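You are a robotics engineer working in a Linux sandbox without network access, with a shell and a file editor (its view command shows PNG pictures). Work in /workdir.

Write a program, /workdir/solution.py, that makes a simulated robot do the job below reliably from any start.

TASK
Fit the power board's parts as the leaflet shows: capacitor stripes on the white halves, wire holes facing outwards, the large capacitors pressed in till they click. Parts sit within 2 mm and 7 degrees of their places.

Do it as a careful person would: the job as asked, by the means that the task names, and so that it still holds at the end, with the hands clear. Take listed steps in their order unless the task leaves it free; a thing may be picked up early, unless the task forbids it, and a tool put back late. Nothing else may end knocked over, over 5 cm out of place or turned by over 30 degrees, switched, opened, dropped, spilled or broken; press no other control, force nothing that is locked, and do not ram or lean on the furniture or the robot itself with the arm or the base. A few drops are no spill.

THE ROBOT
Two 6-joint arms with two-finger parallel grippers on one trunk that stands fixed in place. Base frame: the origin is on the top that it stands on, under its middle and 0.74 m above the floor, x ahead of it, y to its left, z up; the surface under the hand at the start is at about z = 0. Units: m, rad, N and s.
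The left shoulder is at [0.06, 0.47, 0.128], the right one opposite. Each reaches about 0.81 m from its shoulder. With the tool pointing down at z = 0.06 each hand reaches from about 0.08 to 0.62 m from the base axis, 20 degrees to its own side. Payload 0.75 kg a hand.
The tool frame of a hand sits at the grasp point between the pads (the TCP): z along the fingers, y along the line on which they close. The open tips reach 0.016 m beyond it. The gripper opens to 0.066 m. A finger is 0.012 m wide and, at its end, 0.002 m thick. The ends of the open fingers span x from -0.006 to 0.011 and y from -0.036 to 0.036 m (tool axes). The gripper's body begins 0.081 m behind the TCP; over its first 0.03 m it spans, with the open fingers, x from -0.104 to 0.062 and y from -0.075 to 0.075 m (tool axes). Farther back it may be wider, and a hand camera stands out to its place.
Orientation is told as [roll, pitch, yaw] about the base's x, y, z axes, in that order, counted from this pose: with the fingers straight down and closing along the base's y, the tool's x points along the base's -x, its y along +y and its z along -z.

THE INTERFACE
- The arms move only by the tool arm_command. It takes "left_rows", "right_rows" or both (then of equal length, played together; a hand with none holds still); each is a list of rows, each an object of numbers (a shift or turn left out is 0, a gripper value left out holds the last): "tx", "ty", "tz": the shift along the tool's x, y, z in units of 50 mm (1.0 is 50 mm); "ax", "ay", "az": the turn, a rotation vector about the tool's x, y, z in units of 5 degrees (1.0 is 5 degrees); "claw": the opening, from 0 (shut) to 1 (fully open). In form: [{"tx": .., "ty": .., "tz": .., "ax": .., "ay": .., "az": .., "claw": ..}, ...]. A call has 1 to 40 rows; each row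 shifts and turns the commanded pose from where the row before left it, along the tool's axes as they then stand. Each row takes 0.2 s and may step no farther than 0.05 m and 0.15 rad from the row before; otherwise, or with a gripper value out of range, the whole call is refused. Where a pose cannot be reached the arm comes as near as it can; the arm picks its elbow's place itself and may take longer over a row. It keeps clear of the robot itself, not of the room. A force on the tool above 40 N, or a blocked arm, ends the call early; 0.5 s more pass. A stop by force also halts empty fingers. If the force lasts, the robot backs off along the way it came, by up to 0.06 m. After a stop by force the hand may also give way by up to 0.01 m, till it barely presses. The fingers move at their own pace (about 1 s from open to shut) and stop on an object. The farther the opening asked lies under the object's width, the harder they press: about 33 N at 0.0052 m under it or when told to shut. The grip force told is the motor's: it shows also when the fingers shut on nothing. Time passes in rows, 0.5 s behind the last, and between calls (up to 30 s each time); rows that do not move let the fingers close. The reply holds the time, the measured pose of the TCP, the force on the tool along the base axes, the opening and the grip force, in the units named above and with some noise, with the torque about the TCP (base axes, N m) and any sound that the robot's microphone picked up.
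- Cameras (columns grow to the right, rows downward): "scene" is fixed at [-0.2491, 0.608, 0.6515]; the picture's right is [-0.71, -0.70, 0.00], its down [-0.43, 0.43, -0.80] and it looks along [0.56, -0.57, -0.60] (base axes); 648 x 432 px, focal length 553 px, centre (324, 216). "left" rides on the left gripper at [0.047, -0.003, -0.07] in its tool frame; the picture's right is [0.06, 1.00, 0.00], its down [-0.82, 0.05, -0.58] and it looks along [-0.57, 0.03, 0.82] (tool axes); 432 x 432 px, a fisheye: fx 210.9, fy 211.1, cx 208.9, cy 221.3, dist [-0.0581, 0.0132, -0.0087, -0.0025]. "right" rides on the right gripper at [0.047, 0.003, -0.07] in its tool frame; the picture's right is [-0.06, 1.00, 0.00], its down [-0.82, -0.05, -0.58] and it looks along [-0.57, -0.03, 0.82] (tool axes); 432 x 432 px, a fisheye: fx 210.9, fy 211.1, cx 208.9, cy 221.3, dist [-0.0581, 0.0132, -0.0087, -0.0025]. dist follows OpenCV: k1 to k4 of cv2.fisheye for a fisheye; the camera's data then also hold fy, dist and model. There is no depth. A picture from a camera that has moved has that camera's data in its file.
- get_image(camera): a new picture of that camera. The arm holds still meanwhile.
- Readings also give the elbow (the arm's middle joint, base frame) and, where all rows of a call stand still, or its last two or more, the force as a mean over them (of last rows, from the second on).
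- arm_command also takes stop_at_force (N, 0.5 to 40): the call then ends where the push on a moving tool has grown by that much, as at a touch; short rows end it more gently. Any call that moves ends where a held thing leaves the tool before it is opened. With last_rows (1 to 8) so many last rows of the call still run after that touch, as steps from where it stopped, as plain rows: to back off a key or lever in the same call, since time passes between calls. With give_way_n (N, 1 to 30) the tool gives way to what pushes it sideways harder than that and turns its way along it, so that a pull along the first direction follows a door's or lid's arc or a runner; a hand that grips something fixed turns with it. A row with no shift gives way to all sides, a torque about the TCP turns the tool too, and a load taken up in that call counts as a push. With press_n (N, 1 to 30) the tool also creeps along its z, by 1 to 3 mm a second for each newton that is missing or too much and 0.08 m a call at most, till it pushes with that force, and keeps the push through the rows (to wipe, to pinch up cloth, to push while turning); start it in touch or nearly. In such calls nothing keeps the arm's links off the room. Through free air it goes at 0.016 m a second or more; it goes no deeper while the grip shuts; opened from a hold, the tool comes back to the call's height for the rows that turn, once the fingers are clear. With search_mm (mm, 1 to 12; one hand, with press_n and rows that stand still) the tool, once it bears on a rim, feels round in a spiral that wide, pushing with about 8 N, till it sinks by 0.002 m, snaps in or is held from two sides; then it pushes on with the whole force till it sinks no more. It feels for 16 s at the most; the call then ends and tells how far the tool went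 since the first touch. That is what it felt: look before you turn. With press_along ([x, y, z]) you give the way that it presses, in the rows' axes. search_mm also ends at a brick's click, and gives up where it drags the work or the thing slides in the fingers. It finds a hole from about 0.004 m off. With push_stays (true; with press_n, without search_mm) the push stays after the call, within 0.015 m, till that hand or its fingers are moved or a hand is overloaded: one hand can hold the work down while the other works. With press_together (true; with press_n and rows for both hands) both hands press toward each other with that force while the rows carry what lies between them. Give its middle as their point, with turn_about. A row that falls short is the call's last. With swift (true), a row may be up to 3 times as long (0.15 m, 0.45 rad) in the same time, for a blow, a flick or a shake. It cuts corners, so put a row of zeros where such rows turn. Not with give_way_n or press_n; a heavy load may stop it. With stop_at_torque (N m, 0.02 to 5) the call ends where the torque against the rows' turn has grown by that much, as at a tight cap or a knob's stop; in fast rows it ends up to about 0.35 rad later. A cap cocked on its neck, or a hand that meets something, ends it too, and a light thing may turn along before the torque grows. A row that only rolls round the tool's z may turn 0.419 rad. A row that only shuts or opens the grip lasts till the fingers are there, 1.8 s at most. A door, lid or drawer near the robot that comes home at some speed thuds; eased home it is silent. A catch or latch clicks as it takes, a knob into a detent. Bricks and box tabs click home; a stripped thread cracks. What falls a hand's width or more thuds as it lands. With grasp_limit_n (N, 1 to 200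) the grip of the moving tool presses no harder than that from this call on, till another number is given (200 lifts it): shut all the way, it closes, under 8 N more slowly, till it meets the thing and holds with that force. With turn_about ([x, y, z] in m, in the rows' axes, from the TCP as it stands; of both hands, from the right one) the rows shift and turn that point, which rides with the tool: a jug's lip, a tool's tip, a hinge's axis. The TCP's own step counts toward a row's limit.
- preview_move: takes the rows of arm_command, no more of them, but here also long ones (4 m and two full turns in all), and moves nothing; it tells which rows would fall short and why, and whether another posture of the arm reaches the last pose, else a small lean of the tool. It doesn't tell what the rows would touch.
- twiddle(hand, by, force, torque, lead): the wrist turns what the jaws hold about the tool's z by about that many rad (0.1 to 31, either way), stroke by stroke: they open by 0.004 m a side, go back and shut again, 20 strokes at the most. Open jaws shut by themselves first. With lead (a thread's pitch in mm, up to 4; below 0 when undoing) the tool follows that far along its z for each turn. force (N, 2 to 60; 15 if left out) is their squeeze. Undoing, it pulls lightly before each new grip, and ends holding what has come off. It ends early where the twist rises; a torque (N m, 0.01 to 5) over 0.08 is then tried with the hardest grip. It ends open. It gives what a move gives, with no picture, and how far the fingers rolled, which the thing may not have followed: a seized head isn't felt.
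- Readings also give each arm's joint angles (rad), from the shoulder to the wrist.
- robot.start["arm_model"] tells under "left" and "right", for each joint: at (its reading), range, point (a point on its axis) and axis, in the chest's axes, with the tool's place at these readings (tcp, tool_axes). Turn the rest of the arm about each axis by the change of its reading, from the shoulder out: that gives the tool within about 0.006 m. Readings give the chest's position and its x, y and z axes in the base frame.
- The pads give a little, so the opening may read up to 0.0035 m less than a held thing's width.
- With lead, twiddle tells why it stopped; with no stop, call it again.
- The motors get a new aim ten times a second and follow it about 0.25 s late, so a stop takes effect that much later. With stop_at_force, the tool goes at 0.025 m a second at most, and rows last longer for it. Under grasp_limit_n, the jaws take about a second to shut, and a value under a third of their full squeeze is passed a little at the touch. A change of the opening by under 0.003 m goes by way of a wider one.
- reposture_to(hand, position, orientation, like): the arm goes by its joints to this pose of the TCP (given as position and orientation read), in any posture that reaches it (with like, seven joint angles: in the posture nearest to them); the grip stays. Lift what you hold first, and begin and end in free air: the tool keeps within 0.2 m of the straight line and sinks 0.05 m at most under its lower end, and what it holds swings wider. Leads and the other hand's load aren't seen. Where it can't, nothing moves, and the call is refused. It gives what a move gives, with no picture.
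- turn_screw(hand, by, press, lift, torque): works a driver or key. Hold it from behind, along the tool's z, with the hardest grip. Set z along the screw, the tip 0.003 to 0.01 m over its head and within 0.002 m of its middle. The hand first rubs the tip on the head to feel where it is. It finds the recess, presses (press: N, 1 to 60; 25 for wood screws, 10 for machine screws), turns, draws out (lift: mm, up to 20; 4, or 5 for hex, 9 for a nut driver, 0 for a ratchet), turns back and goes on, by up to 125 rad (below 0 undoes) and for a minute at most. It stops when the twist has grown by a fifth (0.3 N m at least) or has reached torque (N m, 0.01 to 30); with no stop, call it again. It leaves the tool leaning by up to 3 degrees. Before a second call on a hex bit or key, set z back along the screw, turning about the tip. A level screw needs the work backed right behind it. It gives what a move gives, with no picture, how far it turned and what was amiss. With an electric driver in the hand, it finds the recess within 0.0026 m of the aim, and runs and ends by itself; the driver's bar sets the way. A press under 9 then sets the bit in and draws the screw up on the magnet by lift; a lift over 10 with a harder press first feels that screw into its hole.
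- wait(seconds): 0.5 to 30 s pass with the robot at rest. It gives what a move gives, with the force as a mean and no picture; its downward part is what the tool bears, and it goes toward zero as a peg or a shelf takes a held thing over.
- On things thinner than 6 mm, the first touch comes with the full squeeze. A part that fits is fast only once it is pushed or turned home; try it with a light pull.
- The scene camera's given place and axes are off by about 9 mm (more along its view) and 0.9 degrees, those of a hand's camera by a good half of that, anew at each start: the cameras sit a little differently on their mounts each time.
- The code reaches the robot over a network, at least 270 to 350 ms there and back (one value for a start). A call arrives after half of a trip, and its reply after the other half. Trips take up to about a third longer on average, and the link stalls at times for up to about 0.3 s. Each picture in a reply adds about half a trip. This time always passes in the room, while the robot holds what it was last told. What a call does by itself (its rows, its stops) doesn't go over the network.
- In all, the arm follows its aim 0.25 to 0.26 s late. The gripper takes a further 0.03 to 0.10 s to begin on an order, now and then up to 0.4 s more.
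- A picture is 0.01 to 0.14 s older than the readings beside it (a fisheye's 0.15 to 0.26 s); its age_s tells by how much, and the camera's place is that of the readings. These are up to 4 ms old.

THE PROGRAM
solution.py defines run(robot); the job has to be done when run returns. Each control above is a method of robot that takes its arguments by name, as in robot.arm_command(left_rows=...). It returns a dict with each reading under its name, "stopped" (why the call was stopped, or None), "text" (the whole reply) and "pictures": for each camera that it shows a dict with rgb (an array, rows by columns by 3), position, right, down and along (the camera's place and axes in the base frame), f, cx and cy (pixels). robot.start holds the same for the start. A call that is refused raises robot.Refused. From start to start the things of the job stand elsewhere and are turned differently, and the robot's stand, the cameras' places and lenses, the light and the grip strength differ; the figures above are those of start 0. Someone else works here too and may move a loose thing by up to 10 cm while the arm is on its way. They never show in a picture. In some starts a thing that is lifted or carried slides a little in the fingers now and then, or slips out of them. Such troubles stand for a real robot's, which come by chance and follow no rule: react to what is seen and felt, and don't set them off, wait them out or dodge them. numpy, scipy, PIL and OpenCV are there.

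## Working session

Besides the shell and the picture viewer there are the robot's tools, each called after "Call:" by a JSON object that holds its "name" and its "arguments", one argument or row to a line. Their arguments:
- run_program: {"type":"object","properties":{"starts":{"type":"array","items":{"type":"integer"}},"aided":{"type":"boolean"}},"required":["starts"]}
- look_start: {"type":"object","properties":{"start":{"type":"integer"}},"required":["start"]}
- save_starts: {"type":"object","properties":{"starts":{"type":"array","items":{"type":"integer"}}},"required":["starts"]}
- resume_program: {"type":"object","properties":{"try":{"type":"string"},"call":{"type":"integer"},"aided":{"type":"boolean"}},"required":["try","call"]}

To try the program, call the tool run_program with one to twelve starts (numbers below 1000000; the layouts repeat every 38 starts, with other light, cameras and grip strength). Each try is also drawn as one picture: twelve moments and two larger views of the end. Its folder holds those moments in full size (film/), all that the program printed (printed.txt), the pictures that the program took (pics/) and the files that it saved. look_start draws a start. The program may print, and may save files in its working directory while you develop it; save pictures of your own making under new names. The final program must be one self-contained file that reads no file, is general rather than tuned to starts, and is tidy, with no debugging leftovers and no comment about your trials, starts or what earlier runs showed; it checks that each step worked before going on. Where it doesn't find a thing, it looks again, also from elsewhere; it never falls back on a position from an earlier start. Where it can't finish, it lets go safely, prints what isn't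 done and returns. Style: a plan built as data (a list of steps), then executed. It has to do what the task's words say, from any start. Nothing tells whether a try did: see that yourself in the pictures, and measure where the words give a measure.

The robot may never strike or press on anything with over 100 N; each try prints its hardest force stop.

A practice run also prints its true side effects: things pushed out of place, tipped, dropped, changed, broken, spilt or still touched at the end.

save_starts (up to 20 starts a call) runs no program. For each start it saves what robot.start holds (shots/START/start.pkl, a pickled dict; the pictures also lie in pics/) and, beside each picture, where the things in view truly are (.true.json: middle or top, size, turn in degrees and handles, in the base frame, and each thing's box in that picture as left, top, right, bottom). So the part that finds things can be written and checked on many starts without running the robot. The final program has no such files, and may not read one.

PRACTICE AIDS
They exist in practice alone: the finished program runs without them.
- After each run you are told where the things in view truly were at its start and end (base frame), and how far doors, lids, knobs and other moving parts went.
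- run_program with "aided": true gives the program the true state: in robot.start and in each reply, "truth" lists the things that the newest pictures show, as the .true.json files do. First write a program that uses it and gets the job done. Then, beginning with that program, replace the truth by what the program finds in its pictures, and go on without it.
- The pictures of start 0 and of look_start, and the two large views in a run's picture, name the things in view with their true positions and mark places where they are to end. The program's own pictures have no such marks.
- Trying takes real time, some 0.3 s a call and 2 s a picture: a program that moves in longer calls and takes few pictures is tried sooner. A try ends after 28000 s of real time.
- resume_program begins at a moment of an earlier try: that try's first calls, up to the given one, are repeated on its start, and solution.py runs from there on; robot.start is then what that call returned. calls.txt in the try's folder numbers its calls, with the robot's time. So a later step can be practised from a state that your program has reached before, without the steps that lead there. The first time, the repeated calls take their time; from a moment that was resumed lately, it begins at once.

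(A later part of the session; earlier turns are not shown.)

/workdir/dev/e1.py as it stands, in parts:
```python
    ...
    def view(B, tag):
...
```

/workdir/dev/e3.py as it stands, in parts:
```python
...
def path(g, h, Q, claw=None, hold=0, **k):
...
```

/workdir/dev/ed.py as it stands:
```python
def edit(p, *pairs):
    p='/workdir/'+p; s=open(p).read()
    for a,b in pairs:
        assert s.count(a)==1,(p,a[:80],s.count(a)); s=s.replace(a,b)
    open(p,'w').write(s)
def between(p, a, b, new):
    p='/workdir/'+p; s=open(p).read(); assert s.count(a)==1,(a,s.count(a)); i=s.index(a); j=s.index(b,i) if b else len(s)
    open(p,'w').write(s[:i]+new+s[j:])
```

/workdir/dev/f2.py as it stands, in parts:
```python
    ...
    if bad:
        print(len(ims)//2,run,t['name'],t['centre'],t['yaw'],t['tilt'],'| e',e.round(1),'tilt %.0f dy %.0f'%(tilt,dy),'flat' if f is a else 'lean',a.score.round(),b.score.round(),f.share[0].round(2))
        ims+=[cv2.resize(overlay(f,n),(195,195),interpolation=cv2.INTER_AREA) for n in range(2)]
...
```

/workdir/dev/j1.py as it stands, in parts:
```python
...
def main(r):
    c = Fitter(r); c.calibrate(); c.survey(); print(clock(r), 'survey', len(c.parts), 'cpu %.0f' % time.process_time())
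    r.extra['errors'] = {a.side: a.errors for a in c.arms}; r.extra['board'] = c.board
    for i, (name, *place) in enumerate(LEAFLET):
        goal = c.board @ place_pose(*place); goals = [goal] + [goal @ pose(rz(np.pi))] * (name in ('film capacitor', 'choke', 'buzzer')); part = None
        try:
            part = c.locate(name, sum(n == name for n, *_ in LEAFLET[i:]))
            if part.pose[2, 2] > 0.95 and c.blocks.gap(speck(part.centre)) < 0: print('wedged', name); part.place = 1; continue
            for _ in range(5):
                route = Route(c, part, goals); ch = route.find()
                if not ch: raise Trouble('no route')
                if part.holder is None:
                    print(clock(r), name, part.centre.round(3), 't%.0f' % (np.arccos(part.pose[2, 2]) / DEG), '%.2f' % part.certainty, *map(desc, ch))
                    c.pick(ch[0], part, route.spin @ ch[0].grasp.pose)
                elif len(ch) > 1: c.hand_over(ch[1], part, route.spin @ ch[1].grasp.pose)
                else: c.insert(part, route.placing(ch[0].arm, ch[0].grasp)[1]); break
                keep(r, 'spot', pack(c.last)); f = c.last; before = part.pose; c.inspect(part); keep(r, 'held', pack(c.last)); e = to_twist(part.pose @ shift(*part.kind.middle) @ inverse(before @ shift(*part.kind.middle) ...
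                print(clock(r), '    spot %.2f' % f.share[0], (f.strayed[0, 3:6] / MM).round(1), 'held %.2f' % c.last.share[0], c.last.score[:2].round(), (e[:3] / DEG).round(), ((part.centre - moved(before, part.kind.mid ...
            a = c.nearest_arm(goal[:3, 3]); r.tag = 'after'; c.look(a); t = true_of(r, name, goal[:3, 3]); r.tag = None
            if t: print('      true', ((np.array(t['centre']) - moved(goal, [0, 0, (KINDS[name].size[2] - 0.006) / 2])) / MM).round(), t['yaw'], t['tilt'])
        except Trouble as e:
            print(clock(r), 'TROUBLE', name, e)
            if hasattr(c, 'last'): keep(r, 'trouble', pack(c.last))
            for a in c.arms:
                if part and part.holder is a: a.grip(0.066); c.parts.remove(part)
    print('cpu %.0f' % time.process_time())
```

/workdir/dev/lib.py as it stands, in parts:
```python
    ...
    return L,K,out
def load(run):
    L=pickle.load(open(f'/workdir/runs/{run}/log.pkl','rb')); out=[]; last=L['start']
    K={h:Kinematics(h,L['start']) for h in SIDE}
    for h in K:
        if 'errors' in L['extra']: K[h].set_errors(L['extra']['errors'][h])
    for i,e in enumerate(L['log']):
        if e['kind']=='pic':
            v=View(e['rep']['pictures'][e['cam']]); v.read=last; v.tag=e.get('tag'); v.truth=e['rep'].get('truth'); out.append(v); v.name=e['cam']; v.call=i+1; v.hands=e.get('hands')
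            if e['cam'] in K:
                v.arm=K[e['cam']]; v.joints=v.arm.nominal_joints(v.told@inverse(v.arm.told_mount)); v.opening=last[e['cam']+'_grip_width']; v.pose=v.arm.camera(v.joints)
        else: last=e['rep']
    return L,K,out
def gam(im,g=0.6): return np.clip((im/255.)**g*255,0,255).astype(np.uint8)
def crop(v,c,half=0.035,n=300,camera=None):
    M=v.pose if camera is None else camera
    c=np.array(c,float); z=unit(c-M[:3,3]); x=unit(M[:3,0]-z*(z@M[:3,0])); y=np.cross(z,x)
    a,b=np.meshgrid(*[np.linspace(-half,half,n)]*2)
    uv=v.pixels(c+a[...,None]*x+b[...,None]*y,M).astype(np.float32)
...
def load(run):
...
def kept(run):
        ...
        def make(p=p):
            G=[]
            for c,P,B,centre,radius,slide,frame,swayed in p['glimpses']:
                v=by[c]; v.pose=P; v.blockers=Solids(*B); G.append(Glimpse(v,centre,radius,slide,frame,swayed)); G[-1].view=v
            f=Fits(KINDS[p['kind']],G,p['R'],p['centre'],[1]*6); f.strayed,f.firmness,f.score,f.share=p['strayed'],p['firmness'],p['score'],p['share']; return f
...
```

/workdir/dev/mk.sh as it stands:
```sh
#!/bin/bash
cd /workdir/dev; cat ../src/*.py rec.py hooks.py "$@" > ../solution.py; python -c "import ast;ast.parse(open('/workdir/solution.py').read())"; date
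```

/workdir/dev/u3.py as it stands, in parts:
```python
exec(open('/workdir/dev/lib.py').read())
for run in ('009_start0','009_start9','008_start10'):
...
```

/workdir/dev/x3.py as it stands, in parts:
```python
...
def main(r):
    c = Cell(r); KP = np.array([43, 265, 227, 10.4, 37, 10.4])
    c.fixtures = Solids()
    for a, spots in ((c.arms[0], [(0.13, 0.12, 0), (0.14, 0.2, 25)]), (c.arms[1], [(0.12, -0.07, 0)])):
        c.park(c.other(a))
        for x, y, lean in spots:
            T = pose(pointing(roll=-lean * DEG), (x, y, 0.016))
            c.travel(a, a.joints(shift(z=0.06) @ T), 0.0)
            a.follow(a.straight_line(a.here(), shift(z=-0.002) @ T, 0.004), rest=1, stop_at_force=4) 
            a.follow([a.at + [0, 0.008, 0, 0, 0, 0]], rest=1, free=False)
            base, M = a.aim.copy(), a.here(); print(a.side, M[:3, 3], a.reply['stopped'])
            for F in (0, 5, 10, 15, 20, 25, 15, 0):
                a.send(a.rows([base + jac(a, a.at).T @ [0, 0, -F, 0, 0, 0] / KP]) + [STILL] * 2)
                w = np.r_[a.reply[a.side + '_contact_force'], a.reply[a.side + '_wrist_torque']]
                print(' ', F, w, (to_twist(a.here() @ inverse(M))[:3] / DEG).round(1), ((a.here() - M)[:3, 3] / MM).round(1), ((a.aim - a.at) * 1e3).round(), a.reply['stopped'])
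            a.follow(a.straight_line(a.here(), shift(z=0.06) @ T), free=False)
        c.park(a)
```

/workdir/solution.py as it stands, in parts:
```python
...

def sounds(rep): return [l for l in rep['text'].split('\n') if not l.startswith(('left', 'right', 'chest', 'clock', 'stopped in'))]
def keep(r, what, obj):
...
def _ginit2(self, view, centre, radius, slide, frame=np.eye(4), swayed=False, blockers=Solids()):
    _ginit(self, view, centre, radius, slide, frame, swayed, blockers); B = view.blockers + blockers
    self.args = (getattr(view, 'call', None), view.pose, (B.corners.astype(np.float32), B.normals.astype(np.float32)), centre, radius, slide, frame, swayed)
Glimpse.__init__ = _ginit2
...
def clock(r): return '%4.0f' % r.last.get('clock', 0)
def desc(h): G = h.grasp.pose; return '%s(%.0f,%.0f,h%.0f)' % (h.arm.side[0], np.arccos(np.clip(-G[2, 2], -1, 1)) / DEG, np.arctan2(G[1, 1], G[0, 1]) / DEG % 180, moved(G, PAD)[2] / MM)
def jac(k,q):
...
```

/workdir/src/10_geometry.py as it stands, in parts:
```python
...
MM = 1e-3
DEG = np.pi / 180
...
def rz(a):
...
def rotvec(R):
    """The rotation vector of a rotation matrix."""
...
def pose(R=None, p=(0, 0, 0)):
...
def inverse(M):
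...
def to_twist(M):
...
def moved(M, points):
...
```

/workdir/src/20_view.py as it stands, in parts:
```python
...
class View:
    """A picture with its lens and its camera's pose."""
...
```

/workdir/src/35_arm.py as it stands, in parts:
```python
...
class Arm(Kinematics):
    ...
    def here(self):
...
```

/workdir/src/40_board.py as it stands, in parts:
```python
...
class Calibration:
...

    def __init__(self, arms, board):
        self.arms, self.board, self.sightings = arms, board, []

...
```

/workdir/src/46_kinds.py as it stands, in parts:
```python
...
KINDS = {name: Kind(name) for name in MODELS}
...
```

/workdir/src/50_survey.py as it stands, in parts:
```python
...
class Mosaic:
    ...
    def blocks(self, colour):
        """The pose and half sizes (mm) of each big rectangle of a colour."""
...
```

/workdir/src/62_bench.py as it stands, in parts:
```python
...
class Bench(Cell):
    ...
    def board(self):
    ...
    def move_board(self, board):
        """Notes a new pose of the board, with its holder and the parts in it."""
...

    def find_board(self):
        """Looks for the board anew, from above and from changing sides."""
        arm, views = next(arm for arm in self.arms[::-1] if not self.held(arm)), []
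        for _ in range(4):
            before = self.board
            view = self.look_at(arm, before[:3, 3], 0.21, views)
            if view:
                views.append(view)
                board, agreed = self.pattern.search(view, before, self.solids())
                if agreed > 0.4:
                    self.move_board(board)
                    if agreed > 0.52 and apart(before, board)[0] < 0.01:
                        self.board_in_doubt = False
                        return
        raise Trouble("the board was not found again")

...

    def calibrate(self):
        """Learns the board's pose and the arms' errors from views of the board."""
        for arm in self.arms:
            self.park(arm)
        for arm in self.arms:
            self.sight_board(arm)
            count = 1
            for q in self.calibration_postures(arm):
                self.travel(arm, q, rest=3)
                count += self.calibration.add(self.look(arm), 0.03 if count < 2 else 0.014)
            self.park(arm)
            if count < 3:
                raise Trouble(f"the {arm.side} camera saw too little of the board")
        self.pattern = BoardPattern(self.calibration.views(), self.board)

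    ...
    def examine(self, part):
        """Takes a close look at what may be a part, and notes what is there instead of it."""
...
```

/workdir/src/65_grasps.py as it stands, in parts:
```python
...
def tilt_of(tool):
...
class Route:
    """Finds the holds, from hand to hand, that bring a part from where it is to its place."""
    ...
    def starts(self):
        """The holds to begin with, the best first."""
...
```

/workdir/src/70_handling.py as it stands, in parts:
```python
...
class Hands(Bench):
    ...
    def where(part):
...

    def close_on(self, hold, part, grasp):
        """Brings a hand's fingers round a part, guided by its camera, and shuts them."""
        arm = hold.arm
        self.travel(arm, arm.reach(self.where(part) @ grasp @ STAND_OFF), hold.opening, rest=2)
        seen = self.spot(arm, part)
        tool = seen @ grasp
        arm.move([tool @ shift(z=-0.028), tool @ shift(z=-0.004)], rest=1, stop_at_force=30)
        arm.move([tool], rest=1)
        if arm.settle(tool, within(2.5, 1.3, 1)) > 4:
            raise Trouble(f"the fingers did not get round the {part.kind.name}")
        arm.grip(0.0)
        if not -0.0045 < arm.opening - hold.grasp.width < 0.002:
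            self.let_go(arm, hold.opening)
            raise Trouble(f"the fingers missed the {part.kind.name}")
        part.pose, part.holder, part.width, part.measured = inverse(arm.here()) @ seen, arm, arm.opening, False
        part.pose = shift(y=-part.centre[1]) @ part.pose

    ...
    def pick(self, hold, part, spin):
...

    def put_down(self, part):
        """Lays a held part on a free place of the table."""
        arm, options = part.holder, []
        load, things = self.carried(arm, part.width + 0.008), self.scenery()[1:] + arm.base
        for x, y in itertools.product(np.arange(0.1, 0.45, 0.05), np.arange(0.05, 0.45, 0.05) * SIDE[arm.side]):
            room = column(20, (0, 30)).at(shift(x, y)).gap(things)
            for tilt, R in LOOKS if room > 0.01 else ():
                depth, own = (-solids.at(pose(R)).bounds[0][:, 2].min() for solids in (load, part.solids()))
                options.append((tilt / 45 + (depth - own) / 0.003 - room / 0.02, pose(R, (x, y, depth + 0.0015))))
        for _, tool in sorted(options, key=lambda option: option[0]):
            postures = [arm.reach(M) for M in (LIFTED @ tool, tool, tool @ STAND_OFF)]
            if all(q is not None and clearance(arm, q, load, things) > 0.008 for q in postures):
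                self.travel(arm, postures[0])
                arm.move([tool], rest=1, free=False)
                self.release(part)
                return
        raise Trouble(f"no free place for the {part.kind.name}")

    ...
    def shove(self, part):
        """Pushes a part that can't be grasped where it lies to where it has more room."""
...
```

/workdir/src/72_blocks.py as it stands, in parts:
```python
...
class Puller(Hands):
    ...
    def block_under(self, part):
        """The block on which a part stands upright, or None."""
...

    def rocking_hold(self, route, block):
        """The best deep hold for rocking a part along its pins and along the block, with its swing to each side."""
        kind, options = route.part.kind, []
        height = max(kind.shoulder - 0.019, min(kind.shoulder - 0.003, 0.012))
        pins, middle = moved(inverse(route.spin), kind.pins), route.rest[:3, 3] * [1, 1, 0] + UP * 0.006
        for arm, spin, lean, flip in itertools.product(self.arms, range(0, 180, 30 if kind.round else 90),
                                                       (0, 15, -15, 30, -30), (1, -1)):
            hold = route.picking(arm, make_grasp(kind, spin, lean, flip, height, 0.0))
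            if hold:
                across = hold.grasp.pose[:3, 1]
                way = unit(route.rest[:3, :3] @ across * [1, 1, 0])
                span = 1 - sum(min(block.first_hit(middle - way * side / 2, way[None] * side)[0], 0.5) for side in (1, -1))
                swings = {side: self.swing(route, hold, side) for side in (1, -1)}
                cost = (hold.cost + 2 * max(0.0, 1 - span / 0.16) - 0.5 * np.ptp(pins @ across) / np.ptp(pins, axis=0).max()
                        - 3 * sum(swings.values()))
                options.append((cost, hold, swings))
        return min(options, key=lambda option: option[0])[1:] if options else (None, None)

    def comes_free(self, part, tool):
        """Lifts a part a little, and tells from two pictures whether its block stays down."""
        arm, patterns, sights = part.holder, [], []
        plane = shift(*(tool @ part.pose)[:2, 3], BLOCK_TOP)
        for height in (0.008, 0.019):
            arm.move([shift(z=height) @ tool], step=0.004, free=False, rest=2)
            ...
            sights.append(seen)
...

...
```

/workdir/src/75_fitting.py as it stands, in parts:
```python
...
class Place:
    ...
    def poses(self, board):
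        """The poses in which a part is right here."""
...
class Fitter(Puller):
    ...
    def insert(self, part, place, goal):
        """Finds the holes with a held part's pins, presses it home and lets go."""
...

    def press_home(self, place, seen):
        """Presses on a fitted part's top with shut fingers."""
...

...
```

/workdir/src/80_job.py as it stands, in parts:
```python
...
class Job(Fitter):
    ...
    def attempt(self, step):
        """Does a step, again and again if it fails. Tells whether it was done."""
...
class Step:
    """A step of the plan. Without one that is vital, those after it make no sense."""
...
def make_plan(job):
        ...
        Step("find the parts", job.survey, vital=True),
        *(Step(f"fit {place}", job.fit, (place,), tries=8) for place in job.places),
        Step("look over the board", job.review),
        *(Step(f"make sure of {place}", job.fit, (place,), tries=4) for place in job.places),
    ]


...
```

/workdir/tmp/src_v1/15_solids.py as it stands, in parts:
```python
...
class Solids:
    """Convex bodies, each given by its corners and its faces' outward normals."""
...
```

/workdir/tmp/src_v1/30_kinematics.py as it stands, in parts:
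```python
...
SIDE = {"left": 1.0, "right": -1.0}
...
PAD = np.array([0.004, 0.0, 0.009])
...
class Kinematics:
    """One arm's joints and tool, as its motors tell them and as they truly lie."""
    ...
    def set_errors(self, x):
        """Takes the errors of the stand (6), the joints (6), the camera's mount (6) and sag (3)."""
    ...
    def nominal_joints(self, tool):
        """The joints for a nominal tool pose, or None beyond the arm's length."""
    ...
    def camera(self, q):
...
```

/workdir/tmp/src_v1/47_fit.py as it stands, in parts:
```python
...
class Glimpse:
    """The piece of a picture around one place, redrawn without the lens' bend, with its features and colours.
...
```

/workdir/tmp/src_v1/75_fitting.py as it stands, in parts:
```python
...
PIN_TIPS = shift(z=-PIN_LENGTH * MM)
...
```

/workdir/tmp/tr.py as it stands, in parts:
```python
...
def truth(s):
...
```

```bash
cd /workdir; cat > dev/hooks.py <<'EOF'

import time, traceback, functools
_T = open('trace.txt', 'w'); _S = dict(r=None, fits=None, depth=0)
def clock(): r = _S['r']; return r.last.get('clock', 0) if r else 0
def T(*a): print('%4.0f %s' % (clock(), ' ' * _S['depth']), *a, file=_T, flush=True)
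def sounds(rep): return [l for l in rep['text'].split('\n') if not l.startswith(('left', 'right', 'chest', 'clock', 'stopped in'))]
def keep(what, obj):
    r = _S['r']; r.extra.setdefault('kept', []).append((what, len(r.log), obj))
def pack(fits):
    return dict(kind=fits.kind.name, R=fits.R, centre=fits.centre, strayed=fits.strayed, firmness=fits.firmness, score=fits.score, share=fits.share, glimpses=[g.args for g in fits.glimpses])
def hook(cls, name):
    def deco(f):
        old = cls.__dict__[name]; static = isinstance(old, staticmethod); old = old.__func__ if static else old
        def new(*a, **k): return f(old, *a, **k)
        setattr(cls, name, staticmethod(new) if static else new)
    return deco
def nest(old, *a, **k):
    _S['depth'] += 1
    try: return old(*a, **k)
    finally: _S['depth'] -= 1
@hook(Glimpse, '__init__')
def _(old, self, view, centre, radius, slide, frame=np.eye(4), swayed=False, blockers=Solids(), lenience=1):
    old(self, view, centre, radius, slide, frame, swayed, blockers, lenience); B = view.blockers + blockers
    self.args = (getattr(view, 'call', None), view.pose, (B.corners.astype(np.float16), B.normals.astype(np.float16)), centre, radius, slide, frame, swayed, lenience)
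@hook(Arm, 'look')
def _(old, self):
    v = old(self); v.call = len(self.robot.log); self.robot.log[-1]['pose'] = v.pose; return v
@hook(Arm, 'read')
def _(old, self, reply):
    old(self, reply)
    if reply.get('heard'): T('HEARD', reply['heard'])
    if reply.get('stopped'): T('STOPPED', self.side, reply['stopped'])
@hook(Fits, 'rank')
def _(old, self, *a): _S['fits'] = self; return old(self, *a)
def true_of(name, near):
    for e in _S['r'].log[::-1]:
        if e['kind'] == 'pic':
            ts = [t for t in e['rep'].get('truth', []) if t['name'] == name]
            return min(ts, key=lambda t: np.linalg.norm(np.array(t['centre']) - near), default=None)
def desc(h): G = h.grasp.pose; return '%s(%.0f,%.0f,h%.0f)' % (h.arm.side[0], np.arccos(np.clip(-G[2, 2], -1, 1)) / DEG, np.arctan2(G[1, 1], G[0, 1]) / DEG % 180, moved(G, PAD)[2] / MM)
def tw(M, n=1): e = to_twist(M); return '%s %s' % ((e[:3] / DEG).round(n), (e[3:] / MM).round(1))
def change(kind, before, after): return '%s %s' % ((rotvec(after[:3, :3] @ before[:3, :3].T) / DEG).round(), ((moved(after, kind.middle) - moved(before, kind.middle)) / MM).round(1))
def pdesc(p): return '%s %s t%.0f foot %.1f' % (p.kind.name, (p.centre / MM).round(), np.arccos(np.clip(p.pose[2, 2], -1, 1)) / DEG, p.foot / MM)
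@hook(Bench, 'calibrate')
def _(old, self):
    nest(old, self); T('calibrated', len(self.calibration.sightings), tw(self.board), 'cpu %.0f' % time.process_time())
    _S['r'].extra.update(errors={a.side: a.errors for a in self.arms}, board=self.board)
@hook(Bench, 'survey')
def _(old, self): nest(old, self); T('surveyed', len(self.parts), 'blocks', len(self.blocks.corners), 'cpu %.0f' % time.process_time()); keep('scene', dict(parts=[(p.kind.name, p.pose, p.odds) for p in self.parts], fixtures=self.fixtures.corners))
@hook(Bench, 'search')
def _(old, self, name, point): T('SEARCH', name, point); nest(old, self, name, point)
@hook(Bench, 'examine')
def _(old, self, part):
    found = nest(old, self, part); keep('examine', pack(_S['fits']))
    t = found and true_of(found.kind.name, found.centre)
    T('examined', part.kind.name, '%.2f' % part.certainty, '->', found and '%s %.2f' % (pdesc(found), found.certainty), t and 'true %s t%s' % ((np.array(t['centre']) / MM).round(), t['tilt'])); return found
@hook(Bench, 'find_board')
def _(old, self): b = self.board; T('FIND BOARD'); nest(old, self); T('board moved', tw(inverse(b) @ self.board))
@hook(BoardPattern, 'refine')
def _(old, self, view, board, blockers):
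    new, q = old(self, view, board, blockers); T('board q %.2f' % q, (to_twist(inverse(board) @ new)[2:5] / [DEG, MM, MM]).round(2)); return new, q
@hook(Route, 'find')
def _(old, self): t = time.process_time(); ch = old(self); T('route', *map(desc, ch), '%.1f' % ch[-1].cost if ch else '', 'cpu %.1f' % (time.process_time() - t)); return ch
@hook(Hands, 'spot')
def _(old, self, arm, part):
    before = self.where(part)
    try: return old(self, arm, part)
    finally: f = _S['fits']; keep('spot', pack(f)); T('spot %.2f' % f.share[0], change(part.kind, before, f.pose()))
@hook(Hands, 'close_on')
def _(old, self, hold, part, grasp): old(self, hold, part, grasp); T('closed', desc(hold), 'width %.1f/%.1f' % (part.width / MM, hold.grasp.width / MM))
@hook(Hands, 'slide')
def _(old, self, part, view): s = old(self, part, view); keep('slide', pack(_S['fits'])); T('slide %.1f share %.2f' % (s / MM, _S['fits'].share[0])); return s
@hook(Hands, 'inspect')
def _(old, self, part):
    before = part.pose; _S['fits'] = None
    try: old(self, part)
    finally:
        f = _S['fits']
        if f:
            keep('held', pack(f)); rival = [s for s, R in zip(f.score, f.R) if np.sum(R * f.R[0]) < 2.7]
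            T('held %.2f' % f.share[0], '%.0f' % f.score[0], 'rival %.0f' % rival[0] if rival else '', change(part.kind, before, f.pose()), 'sway', (f.strayed[0, 6:9] / MM).round(1))
for _name in ('put_down', 'shove'):
    @hook(Hands, _name)
    def _(old, self, part, name=_name): T(name.upper(), part.kind.name); nest(old, self, part)
@hook(Puller, 'rocking_hold')
def _(old, self, route, block): h, s = old(self, route, block); T('rocking', h and desc(h), s and {k: round(v / DEG) for k, v in s.items()}); return h, s
_agreement = agreement
def agreement(a, b): _S['agree'] = _agreement(a, b); return _S['agree']
@hook(Puller, 'comes_free')
def _(old, self, part, tool):
    a = part.holder; o = a.opening; free = old(self, part, tool); f = []
    for e in [e for e in _S['r'].log if e['kind'] == 'pic'][-2:]:
        near = (tool @ part.pose)[:3, 3]; ts = [t for t in e['rep'].get('truth', []) if 'block' in t['name']]
        t = min(ts, key=lambda t: np.linalg.norm(np.array(t['centre']) - near), default=None); f.append(t and (round(t['centre'][2] / MM), t['tilt']))
    keep('free', dict(call=len(_S['r'].log), tool=tool, pose=part.pose, kind=part.kind.name))
    T('free', free, '%.2f' % _S['agree'], 'block', f, 'opening %.1f %.1f' % (o / MM, a.opening / MM)); return free
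@hook(Fitter, 'peck')
def _(old, self, part, aim):
    p = old(self, part, aim); a = part.holder; e = inverse(self._goal()) @ a.here() @ part.pose @ PIN_TIPS
    T('peck', 'aim', (moved(inverse(self._goal()), aim[:3, 3])[:2] / MM).round(1), 'hover', _S['hover'], 'end', tw(e), 'F%.0f' % a.reply[a.side + '_contact_force'][2]); return p
@hook(Arm, 'sink')
def _(old, self, tip, height):
    if _S.get('goal'): _S['hover'] = tw(inverse(_S['goal']()) @ self.here() @ tip)
    old(self, tip, height)
@hook(Fitter, 'insert')
def _(old, self, part, place, goal):
    local = inverse(self.board) @ goal; self._goal = _S['goal'] = lambda: self.board @ local; _S['part'] = part
    T('insert', 'tilt %.0f' % (tilt_of(goal @ inverse(part.pose)) / DEG)); nest(old, self, part, place, goal)
@hook(Arm, 'bear')
def _(old, self, force, tip=np.eye(4)):
    old(self, force, tip)
    if force and _S.get('goal'): T('bear', force, tw(inverse(_S['goal']()) @ self.here() @ tip), 'F%.0f' % self.reply[self.side + '_contact_force'][2])
def board_truth(job, place):
    b = true_of('circuit board', job.board[:3, 3]) or true_of('power board', job.board[:3, 3])
    t = true_of(place.name, place.poses(job.board)[0][:3, 3])
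    if not (b and t): return ''
    yaw = rotvec(job.board[:3, :3])[2]; d = rz(-yaw) @ (np.array(t['centre']) - b['centre']) / MM - [place.x, place.y, 0]
    return 'true %s z%+.1f yaw %.0f tilt %s' % (d[:2].round(1), t['centre'][2] / MM - 22 - (KINDS[place.name].size[2] / MM - 6) / 2, (t['yaw'] - yaw / DEG - place.degrees + 45) % 90 - 45, t['tilt'])
@hook(Fitter, 'seating')
def _(old, self, place, views):
    s = old(self, place, views); f = _S['fits']; keep('seat', pack(f))
    T('seat', place.name, len(views), '%.2f' % f.share[0], s is not None and tw(s), board_truth(self, place)); return s
@hook(Fitter, 'press_home')
def _(old, self, place, seen): T('PRESS HOME'); nest(old, self, place, seen)
@hook(Job, 'attempt')
def _(old, self, step):
    if not (step.title.startswith('make sure') and step.arguments[0].done): T('==', step.title, 'cpu %.0f' % time.process_time())
    action = step.action
    def traced(*a):
        try: action(*a)
        except (Trouble, self.robot.Refused) as e: T('TROUBLE', e, [f.name for f in traceback.extract_tb(e.__traceback__) if f.name not in ('new', '_', 'nest', 'traced')][-4:]); raise
        except Exception: T('CRASH', traceback.format_exc()); raise
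    return old(self, Step(step.title, traced, step.arguments, step.tries, step.vital))
@hook(Job, 'recover')
def _(old, self):
    try: nest(old, self)
    except (Trouble, self.robot.Refused) as e: T('TROUBLE IN RECOVERY', e); raise
_job_run = run
def run(robot):
    r = _S['r'] = Recorder(robot)
    try: main(r)
    finally: r.dump(); T('end cpu %.0f' % time.process_time())
EOF
cat > dev/rec.py <<'EOF'

import pickle as _pickle
class Recorder:
    def __init__(s, robot): s._r = robot; s.start = robot.start; s.Refused = robot.Refused; s.log = []; s.last = robot.start; s.tag = None; s.extra = {}
    def __getattr__(s, name):
        def call(**k):
            rep = getattr(s._r, name)(**k); s.last = {**s.last, **rep}; kept = dict(rep)
            if name == 'get_image':
                kept['pictures'] = {c: {**p, 'rgb': None} for c, p in rep['pictures'].items()}
            s.log.append(dict(kind='pic' if name == 'get_image' else name, args=k, rep=kept, cam=k.get('camera'), tag=s.tag)); return rep
        return call
    def dump(s): _pickle.dump(dict(start=s.start, log=s.log, extra=s.extra), open('log.pkl', 'wb'))
np.set_printoptions(legacy="1.25",precision=3, suppress=True, linewidth=200)
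EOF
ls runs/018_start25/pics | head; ls runs/018_start25/pics | wc -l; head -5 runs/018_start25/calls.txt | cut -c1-200
python - <<'EOF'
import sys; sys.path.insert(0,'/workdir/tmp')
from tr import truth
for t in truth(0): print(t)
EOF
```

```text
000_left.json
000_left.png
000_right.json
000_right.png
000_scene.json
000_scene.png
006_scene.json
006_scene.png
008_left.json
008_left.png
448
1 0.9 s reposture_to
2 2.0 s reposture_to
3 3.5 s arm_command
4 5.3 s arm_command
5 5.7 s get_image
{'name': 'buzzer', 'centre': [0.272, -0.169, 0.01], 'size': [0.018, 0.018, 0.02], 'yaw': -128.0, 'tilt': 0, 'foot_top_z': [0.0, 0.02], 'box': [6, 126, 17, 141]}
{'name': 'film capacitor', 'centre': [0.078, 0.265, 0.006], 'size': [0.026, 0.011, 0.025], 'yaw': -108.0, 'tilt': 90, 'foot_top_z': [0.0, 0.011], 'box': [185, 1, 204, 9]}
{'name': 'screw terminal', 'centre': [0.495, 0.408, 0.006], 'size': [0.023, 0.012, 0.023], 'yaw': -89.0, 'tilt': 90, 'foot_top_z': [0.0, 0.013], 'box': [250, 205, 263, 216]}
{'name': 'screw terminal', 'centre': [0.423, 0.254, 0.019], 'size': [0.023, 0.012, 0.023], 'yaw': 36.0, 'tilt': 2, 'foot_top_z': [0.007, 0.031], 'box': [173, 171, 187, 187]}
{'name': 'choke', 'centre': [0.164, 0.006, 0.014], 'size': [0.02, 0.02, 0.028], 'yaw': 80.0, 'tilt': 0, 'foot_top_z': [0.0, 0.028], 'box': [43, 54, 70, 79]}
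{'name': 'small capacitor', 'centre': [0.404, -0.099, 0.008], 'size': [0.016, 0.016, 0.031], 'yaw': 71.0, 'tilt': 90, 'foot_top_z': [-0.002, 0.017], 'box': [32, 170, 41, 185]}
{'name': 'small capacitor', 'centre': [0.472, 0.095, 0.008], 'size': [0.016, 0.016, 0.031], 'yaw': -31.0, 'tilt': 90, 'foot_top_z': [0.0, 0.016]}
{'name': 'power relay', 'centre': [0.428, -0.093, 0.016], 'size': [0.013, 0.029, 0.031], 'yaw': -129.0, 'tilt': 0, 'foot_top_z': [0.0, 0.031], 'box': [33, 180, 44, 197]}
{'name': 'power relay', 'centre': [0.401, 0.047, 0.016], 'size': [0.013, 0.029, 0.031], 'yaw': 122.0, 'tilt': 0, 'foot_top_z': [0.0, 0.031], 'box': [69, 162, 89, 183]}
{'name': 'power relay', 'centre': [0.485, 0.291, 0.016], 'size': [0.013, 0.029, 0.031], 'yaw': 133.0, 'tilt': 0, 'foot_top_z': [0.0, 0.031], 'box': [194, 198, 208, 217]}
{'name': 'transformer', 'centre': [0.344, 0.443, 0.017], 'size': [0.041, 0.035, 0.034], 'yaw': 58.0, 'tilt': 0, 'foot_top_z': [0.0, 0.034], 'box': [272, 126, 305, 159]}
{'name': 'heat sink', 'centre': [0.167, -0.287, 0.022], 'size': [0.035, 0.013, 0.044], 'yaw': 161.0, 'tilt': 0, 'foot_top_z': [0.0, 0.044]}
{'name': 'large capacitor', 'centre': [0.312, 0.257, 0.03], 'size': [0.025, 0.025, 0.046], 'yaw': 82.0, 'tilt': 0, 'foot_top_z': [0.007, 0.053], 'box': [172, 109, 192, 128]}
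{'name': 'large capacitor', 'centre': [0.209, 0.181, 0.029], 'size': [0.025, 0.025, 0.046], 'yaw': 27.0, 'tilt': 2, 'foot_top_z': [0.005, 0.053], 'box': [119, 50, 149, 73]}
{'name': 'power board holder', 'centre': [0.275, -0.02, 0.014], 'size': [0.24, 0.144, 0.028], 'yaw': -90.0, 'tilt': 0, 'foot_top_z': [0.0, 0.028], 'box': [-4, 55, 123, 173]}
{'name': 'wide parts block', 'centre': [0.332, 0.258, 0.006], 'size': [0.205, 0.245, 0.012], 'yaw': -90.0, 'tilt': 0, 'foot_top_z': [0.0, 0.012], 'box': [101, 58, 262, 195]}
```

```bash
cd /workdir/dev; python - <<'EOF'
from ed import *
edit('dev/hooks.py', ("true_of('circuit board', job.board[:3, 3]) or true_of('power board', job.board[:3, 3])", "true_of('power board holder', job.board[:3, 3])"))
between('dev/lib.py', "def load(run):\n    L=pickle", "def gam(", '''def load(run):
    L=pickle.load(open(f'/workdir/runs/{run}/log.pkl','rb')); out=[]; last=L['start']
    K={h:Kinematics(h,L['start']) for h in SIDE}
    files=sorted((f for f in glob.glob(f'/workdir/runs/{run}/pics/*.png') if not f.split('/')[-1].startswith('000_')),key=lambda f:int(f.split('/')[-1].split('_')[0]))
    for h in K:
        if 'errors' in L['extra']: K[h].set_errors(L['extra']['errors'][h])
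    for i,e in enumerate(L['log']):
        if e['kind']=='pic':
            p=e['rep']['pictures'][e['cam']]
            if p['rgb'] is None:
                f=files[len(out)]; assert e['cam'] in f; p={**p,'rgb':cv2.imread(f)[...,::-1]}
            v=View(p); v.read=last; v.tag=e.get('tag'); v.truth=e['rep'].get('truth'); out.append(v); v.name=e['cam']; v.call=i+1; v.hands=e.get('hands')
            if e['cam'] in K:
                v.arm=K[e['cam']]; v.joints=v.arm.nominal_joints(v.told@inverse(v.arm.told_mount)); v.opening=last[e['cam']+'_grip_width']; v.pose=v.arm.camera(v.joints)
        else: last=e['rep']
    return L,K,out
''')
edit('dev/lib.py', ("for c,P,B,centre,radius,slide,frame,swayed in p['glimpses']:", "for c,P,B,centre,radius,slide,frame,swayed,*more in p['glimpses']:"),
  ("v.blockers=Solids(*B); G.append(Glimpse(v,centre,radius,slide,frame,swayed))", "v.blockers=Solids(*(b.astype(float) for b in B)); v.clear=None; G.append(Glimpse(v,centre,radius,slide,frame,swayed,Solids(),*more))"))
edit('dev/hooks.py', ("(B.corners.astype(np.float16), B.normals.astype(np.float16))", "(B.corners.astype(np.float32), B.normals.astype(np.float32))"))
EOF
cat > j2.py <<'EOF'

EXTRAS = True
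def main(r):
    job = Job(r)
    for step in make_plan(job)[:2]: job.attempt(step)
    wedged = [p for p in job.parts if p.certainty > 0.2 and job.block_under(p)]; T('wedged', *map(pdesc, wedged))
    old = job.locate
    def locate(name, wanted):
        for p in [p for p in job.parts if p.loose and p.kind.name == name and job.block_under(p)]:
            f = job.examine(p)
            if f and f.kind.name == name: return f
        return old(name, wanted)
    job.locate = locate; names = [p.kind.name for p in wedged]
    for place in job.places:
        if place.name in names:
            names.remove(place.name); job.attempt(Step(f"fit {place}", job.fit, (place,), tries=3))
    if EXTRAS:
        job.attempt(Step('review', job.review, tries=1))
        def pp():
            part = old('choke', 1); route = Route(job, part); job.pick(route.starts()[0], part, route.spin); job.put_down(part); job.examine(part)
        job.attempt(Step('put down', pp, tries=1))
        def sh():
            part = old('film capacitor', 1); job.shove(part); job.examine(part)
        job.attempt(Step('shove', sh, tries=1))
        job.move_board(job.board @ pose(rz(0.3), (0.05, -0.04, 0))); job.attempt(Step('find board', job.find_board, tries=1))
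    job.attempt(Step('back', job.draw_back))
EOF
bash mk.sh j2.py; python - <<'EOF'
import sys; sys.path.insert(0,'/workdir/tmp')
from tr import truth
for s in range(38):
    w=[t['name'][:7] for t in truth(s) if 'block' not in t['name'] and 0.003<t['foot_top_z'][0]<0.0105 and t['tilt']<10]
    print(s,w,end='; ')
EOF
```

```text
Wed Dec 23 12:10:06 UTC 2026
0 ['screw t', 'large c', 'large c']; 1 ['power r', 'clock m']; 2 ['small c', 'power r', 'clock m']; 3 []; 4 ['film ca', 'heat si', 'large c', 'clock m']; 5 ['small c', 'power r', 'clock m']; 6 ['buzzer', 'film ca', 'small c', 'large c']; 7 ['clock m']; 8 []; 9 ['power r', 'large c']; 10 []; 11 ['large c']; 12 ['power r', 'clock m']; 13 ['film ca']; 14 ['screw t', 'clock m']; 15 ['small c']; 16 []; 17 []; 18 []; 19 ['buzzer', 'large c']; 20 ['buzzer', 'large c']; 21 []; 22 ['large c', 'clock m', 'blade f']; 23 []; 24 ['choke']; 25 ['clock m']; 26 []; 27 ['transfo', 'clock m', 'blade f']; 28 ['large c', 'clock m']; 29 ['screw t', 'transfo']; 30 ['buzzer', 'large c']; 31 []; 32 ['choke']; 33 ['screw t', 'clock m']; 34 ['power r', 'large c']; 35 ['heat si', 'clock m']; 36 ['large c', 'clock m', 'blade f']; 37 ['buzzer', 'large c']; 
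```

Call:
{"name": "run_program", "arguments": {
  "starts": [0,2,4],
  "aided": true
}}

```text
start 0: the program ran to its end; ended at 1252 s after 614 calls; force stops 1, the hardest at 40 N; side effects: none; picture: runs/022_start0/film.png
truly, at the start (base frame, m): buzzer middle [0.272, -0.169, 0.01], turned -128.0 degrees; film capacitor middle [0.078, 0.265, 0.006], turned -108.0 degrees; screw terminal middle [0.495, 0.408, 0.006], turned -89.0 degrees; screw terminal middle [0.423, 0.254, 0.019], turned 36.0 degrees; choke middle [0.164, 0.006, 0.014], turned 80.0 degrees; small capacitor middle [0.404, -0.099, 0.008], turned 71.0 degrees; small capacitor middle [0.472, 0.095, 0.008], turned -31.0 degrees; power relay middle [0.428, -0.093, 0.016], turned -129.0 degrees; power relay middle [0.401, 0.047, 0.016], turned 122.0 degrees; power relay middle [0.485, 0.291, 0.016], turned 133.0 degrees; transformer middle [0.344, 0.443, 0.017], turned 58.0 degrees; heat sink middle [0.167, -0.287, 0.022], turned 161.0 degrees; large capacitor middle [0.312, 0.257, 0.03], turned 82.0 degrees; large capacitor middle [0.209, 0.181, 0.029], turned 27.0 degrees; power board holder middle [0.275, -0.02, 0.014], turned -90.0 degrees; wide parts block middle [0.332, 0.258, 0.006], turned -90.0 degrees
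truly, at the end (base frame, m): buzzer middle [0.272, -0.169, 0.01], turned -128.0 degrees; film capacitor middle [0.095, 0.282, 0.006], turned -131.0 degrees; screw terminal middle [0.449, 0.432, 0.006], turned -87.0 degrees; screw terminal middle [0.223, 0.058, 0.028], turned -90.0 degrees; choke middle [0.111, 0.103, 0.01], turned -82.0 degrees; small capacitor middle [0.404, -0.099, 0.008], turned 71.0 degrees; small capacitor middle [0.472, 0.095, 0.008], turned -31.0 degrees; power relay middle [0.428, -0.093, 0.016], turned -129.0 degrees; power relay middle [0.401, 0.047, 0.016], turned 122.0 degrees; transformer middle [0.344, 0.443, 0.017], turned 58.0 degrees; heat sink middle [0.167, -0.287, 0.022], turned 161.0 degrees; large capacitor middle [0.31, 0.259, 0.03], turned 83.0 degrees; large capacitor middle [0.315, -0.048, 0.04], turned -90.0 degrees; spacer middle [0.293, -0.363, 0.025], turned -90.0 degrees; spacer middle [0.235, -0.363, 0.025], turned -90.0 degrees; spacer middle [0.235, -0.411, 0.025], turned -90.0 degrees
fit the screw terminal at (-80, -52) mm of the board: the left arm was stopped: stopped in row 1 (left hand): the held thing left the tool; the commanded pose is now the measured one
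fit the screw terminal at (-80, -52) mm of the board: the left arm was stopped: stopped in row 17 (left hand): the force on the tool passed its limit at 40 N (the readings are from after the stop); the commanded pose is now the measured one
fit the large capacitor at (-16, 40) mm of the board: the pins of the large capacitor did not find their holes
fit the large capacitor at (-16, 40) mm of the board: the pins of the large capacitor did not find their holes
fit the large capacitor at (-16, 40) mm of the board: no clear way for the right arm

start 2: the program ran to its end; ended at 437 s after 191 calls; force stops 1, the hardest at 40 N; side effects: none; picture: runs/022_start2/film.png
truly, at the start (base frame, m): buzzer middle [0.41, 0.11, 0.01], turned -9.0 degrees; film capacitor middle [0.404, -0.132, 0.006], turned -110.0 degrees; screw terminal middle [0.456, 0.1, 0.006], turned 132.0 degrees; screw terminal middle [0.261, 0.118, 0.006], turned 170.0 degrees; choke middle [0.384, 0.42, 0.014], turned -132.0 degrees; small capacitor middle [0.426, 0.075, 0.008], turned -124.0 degrees; small capacitor middle [0.217, 0.246, 0.023], turned -160.0 degrees; power relay middle [0.475, -0.156, 0.016], turned -10.0 degrees; power relay middle [0.212, 0.34, 0.022], turned 32.0 degrees; power relay middle [0.125, 0.072, 0.016], turned -79.0 degrees; transformer middle [0.06, 0.084, 0.017], turned -144.0 degrees; heat sink middle [0.417, -0.042, 0.007], turned -30.0 degrees; large capacitor middle [0.305, 0.427, 0.013], turned 30.0 degrees; large capacitor middle [0.592, 0.302, 0.013], turned 87.0 degrees; clock module middle [0.409, -0.411, 0.017], turned -90.0 degrees; control knob middle [0.351, -0.387, 0.022], turned -90.0 degrees
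truly, at the end (base frame, m): buzzer middle [0.41, 0.11, 0.01], turned -9.0 degrees; screw terminal middle [0.456, 0.1, 0.006], turned 132.0 degrees; screw terminal middle [0.261, 0.118, 0.006], turned 170.0 degrees; choke middle [0.111, 0.208, 0.01], turned 99.0 degrees; small capacitor middle [0.426, 0.075, 0.008], turned -124.0 degrees; small capacitor middle [0.211, 0.257, 0.023], turned -162.0 degrees; power relay middle [0.23, 0.359, 0.019], turned -101.0 degrees; power relay middle [0.233, -0.024, 0.032], turned -90.0 degrees; transformer middle [0.06, 0.084, 0.017], turned -144.0 degrees; heat sink middle [0.417, -0.042, 0.007], turned -30.0 degrees; large capacitor middle [0.305, 0.427, 0.013], turned 30.0 degrees; large capacitor middle [0.592, 0.302, 0.013], turned 87.0 degrees; spacer middle [0.293, -0.363, 0.025], turned -90.0 degrees; spacer middle [0.235, -0.363, 0.025], turned -90.0 degrees; spacer middle [0.235, -0.411, 0.025], turned -90.0 degrees; thumb nut middle [0.293, -0.411, 0.021], turned -90.0 degrees
fit the power relay at (2, -42) mm of the board: the left arm was stopped: stopped in row 12 (left hand): the force on the tool passed its limit at 40 N (the readings are from after the stop); the commanded pose is now the measured one

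start 4: the program ran to its end; ended at 1255 s after 572 calls; force stops 1, the hardest at 46 N; side effects: none; picture: runs/022_start4/film.png
truly, at the start (base frame, m): buzzer middle [0.46, 0.012, 0.01], turned 163.0 degrees; film capacitor middle [0.24, 0.324, 0.019], turned 78.0 degrees; screw terminal middle [0.422, -0.026, 0.006], turned -170.0 degrees; screw terminal middle [0.0, 0.168, 0.006], turned -65.0 degrees; choke middle [0.39, 0.117, 0.014], turned -165.0 degrees; small capacitor middle [0.139, -0.144, 0.008], turned 64.0 degrees; small capacitor middle [0.483, 0.223, 0.008], turned -125.0 degrees; power relay middle [0.43, -0.136, 0.016], turned 53.0 degrees; power relay middle [0.125, 0.122, 0.016], turned 1.0 degrees; power relay middle [0.244, 0.424, 0.016], turned -107.0 degrees; transformer middle [0.338, 0.425, 0.017], turned 74.0 degrees; heat sink middle [0.274, -0.236, 0.028], turned 6.0 degrees; large capacitor middle [0.462, 0.387, 0.013], turned 36.0 degrees; large capacitor middle [0.37, 0.33, 0.03], turned 26.0 degrees; clock module middle [0.409, -0.411, 0.017], turned -90.0 degrees; control knob middle [0.351, -0.387, 0.022], turned -90.0 degrees
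truly, at the end (base frame, m): buzzer middle [0.46, 0.012, 0.01], turned 163.0 degrees; film capacitor middle [0.261, 0.05, 0.029], turned 90.0 degrees; screw terminal middle [0.422, -0.026, 0.006], turned -170.0 degrees; screw terminal middle [0.0, 0.168, 0.006], turned -65.0 degrees; choke middle [0.095, 0.255, 0.012], turned -62.0 degrees; small capacitor middle [0.137, -0.145, 0.008], turned 58.0 degrees; small capacitor middle [0.483, 0.223, 0.008], turned -125.0 degrees; power relay middle [0.43, -0.136, 0.016], turned 53.0 degrees; power relay middle [0.125, 0.122, 0.016], turned 1.0 degrees; power relay middle [0.245, 0.446, 0.007], turned -53.0 degrees; transformer middle [0.338, 0.425, 0.017], turned 74.0 degrees; heat sink middle [0.161, -0.139, 0.039], turned -48.0 degrees; large capacitor middle [0.462, 0.387, 0.013], turned 36.0 degrees; large capacitor middle [0.301, 0.412, 0.012], turned -18.0 degrees; spacer middle [0.293, -0.364, 0.025], turned -90.0 degrees; spacer middle [0.235, -0.365, 0.025], turned -90.0 degrees
fit the heat sink at (72, 42) mm of the board: the right arm was stopped: stopped in row 3 (right hand): the held thing left the tool; the commanded pose is now the measured one
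fit the heat sink at (72, 42) mm of the board: the right arm was stopped: stopped in row 13 (right hand): the held thing left the tool; the commanded pose is now the measured one
fit the heat sink at (72, 42) mm of the board: the right arm was stopped: stopped in row 17 (right hand): the held thing left the tool; the commanded pose is now the measured one
fit the large capacitor at (-16, 40) mm of the board: the pins of the large capacitor did not find their holes
fit the large capacitor at (-16, 40) mm of the board: the large capacitor does not show where it was
fit the large capacitor at (-16, 40) mm of the board: the pins of the large capacitor did not find their holes
shove: no film capacitor was found
```

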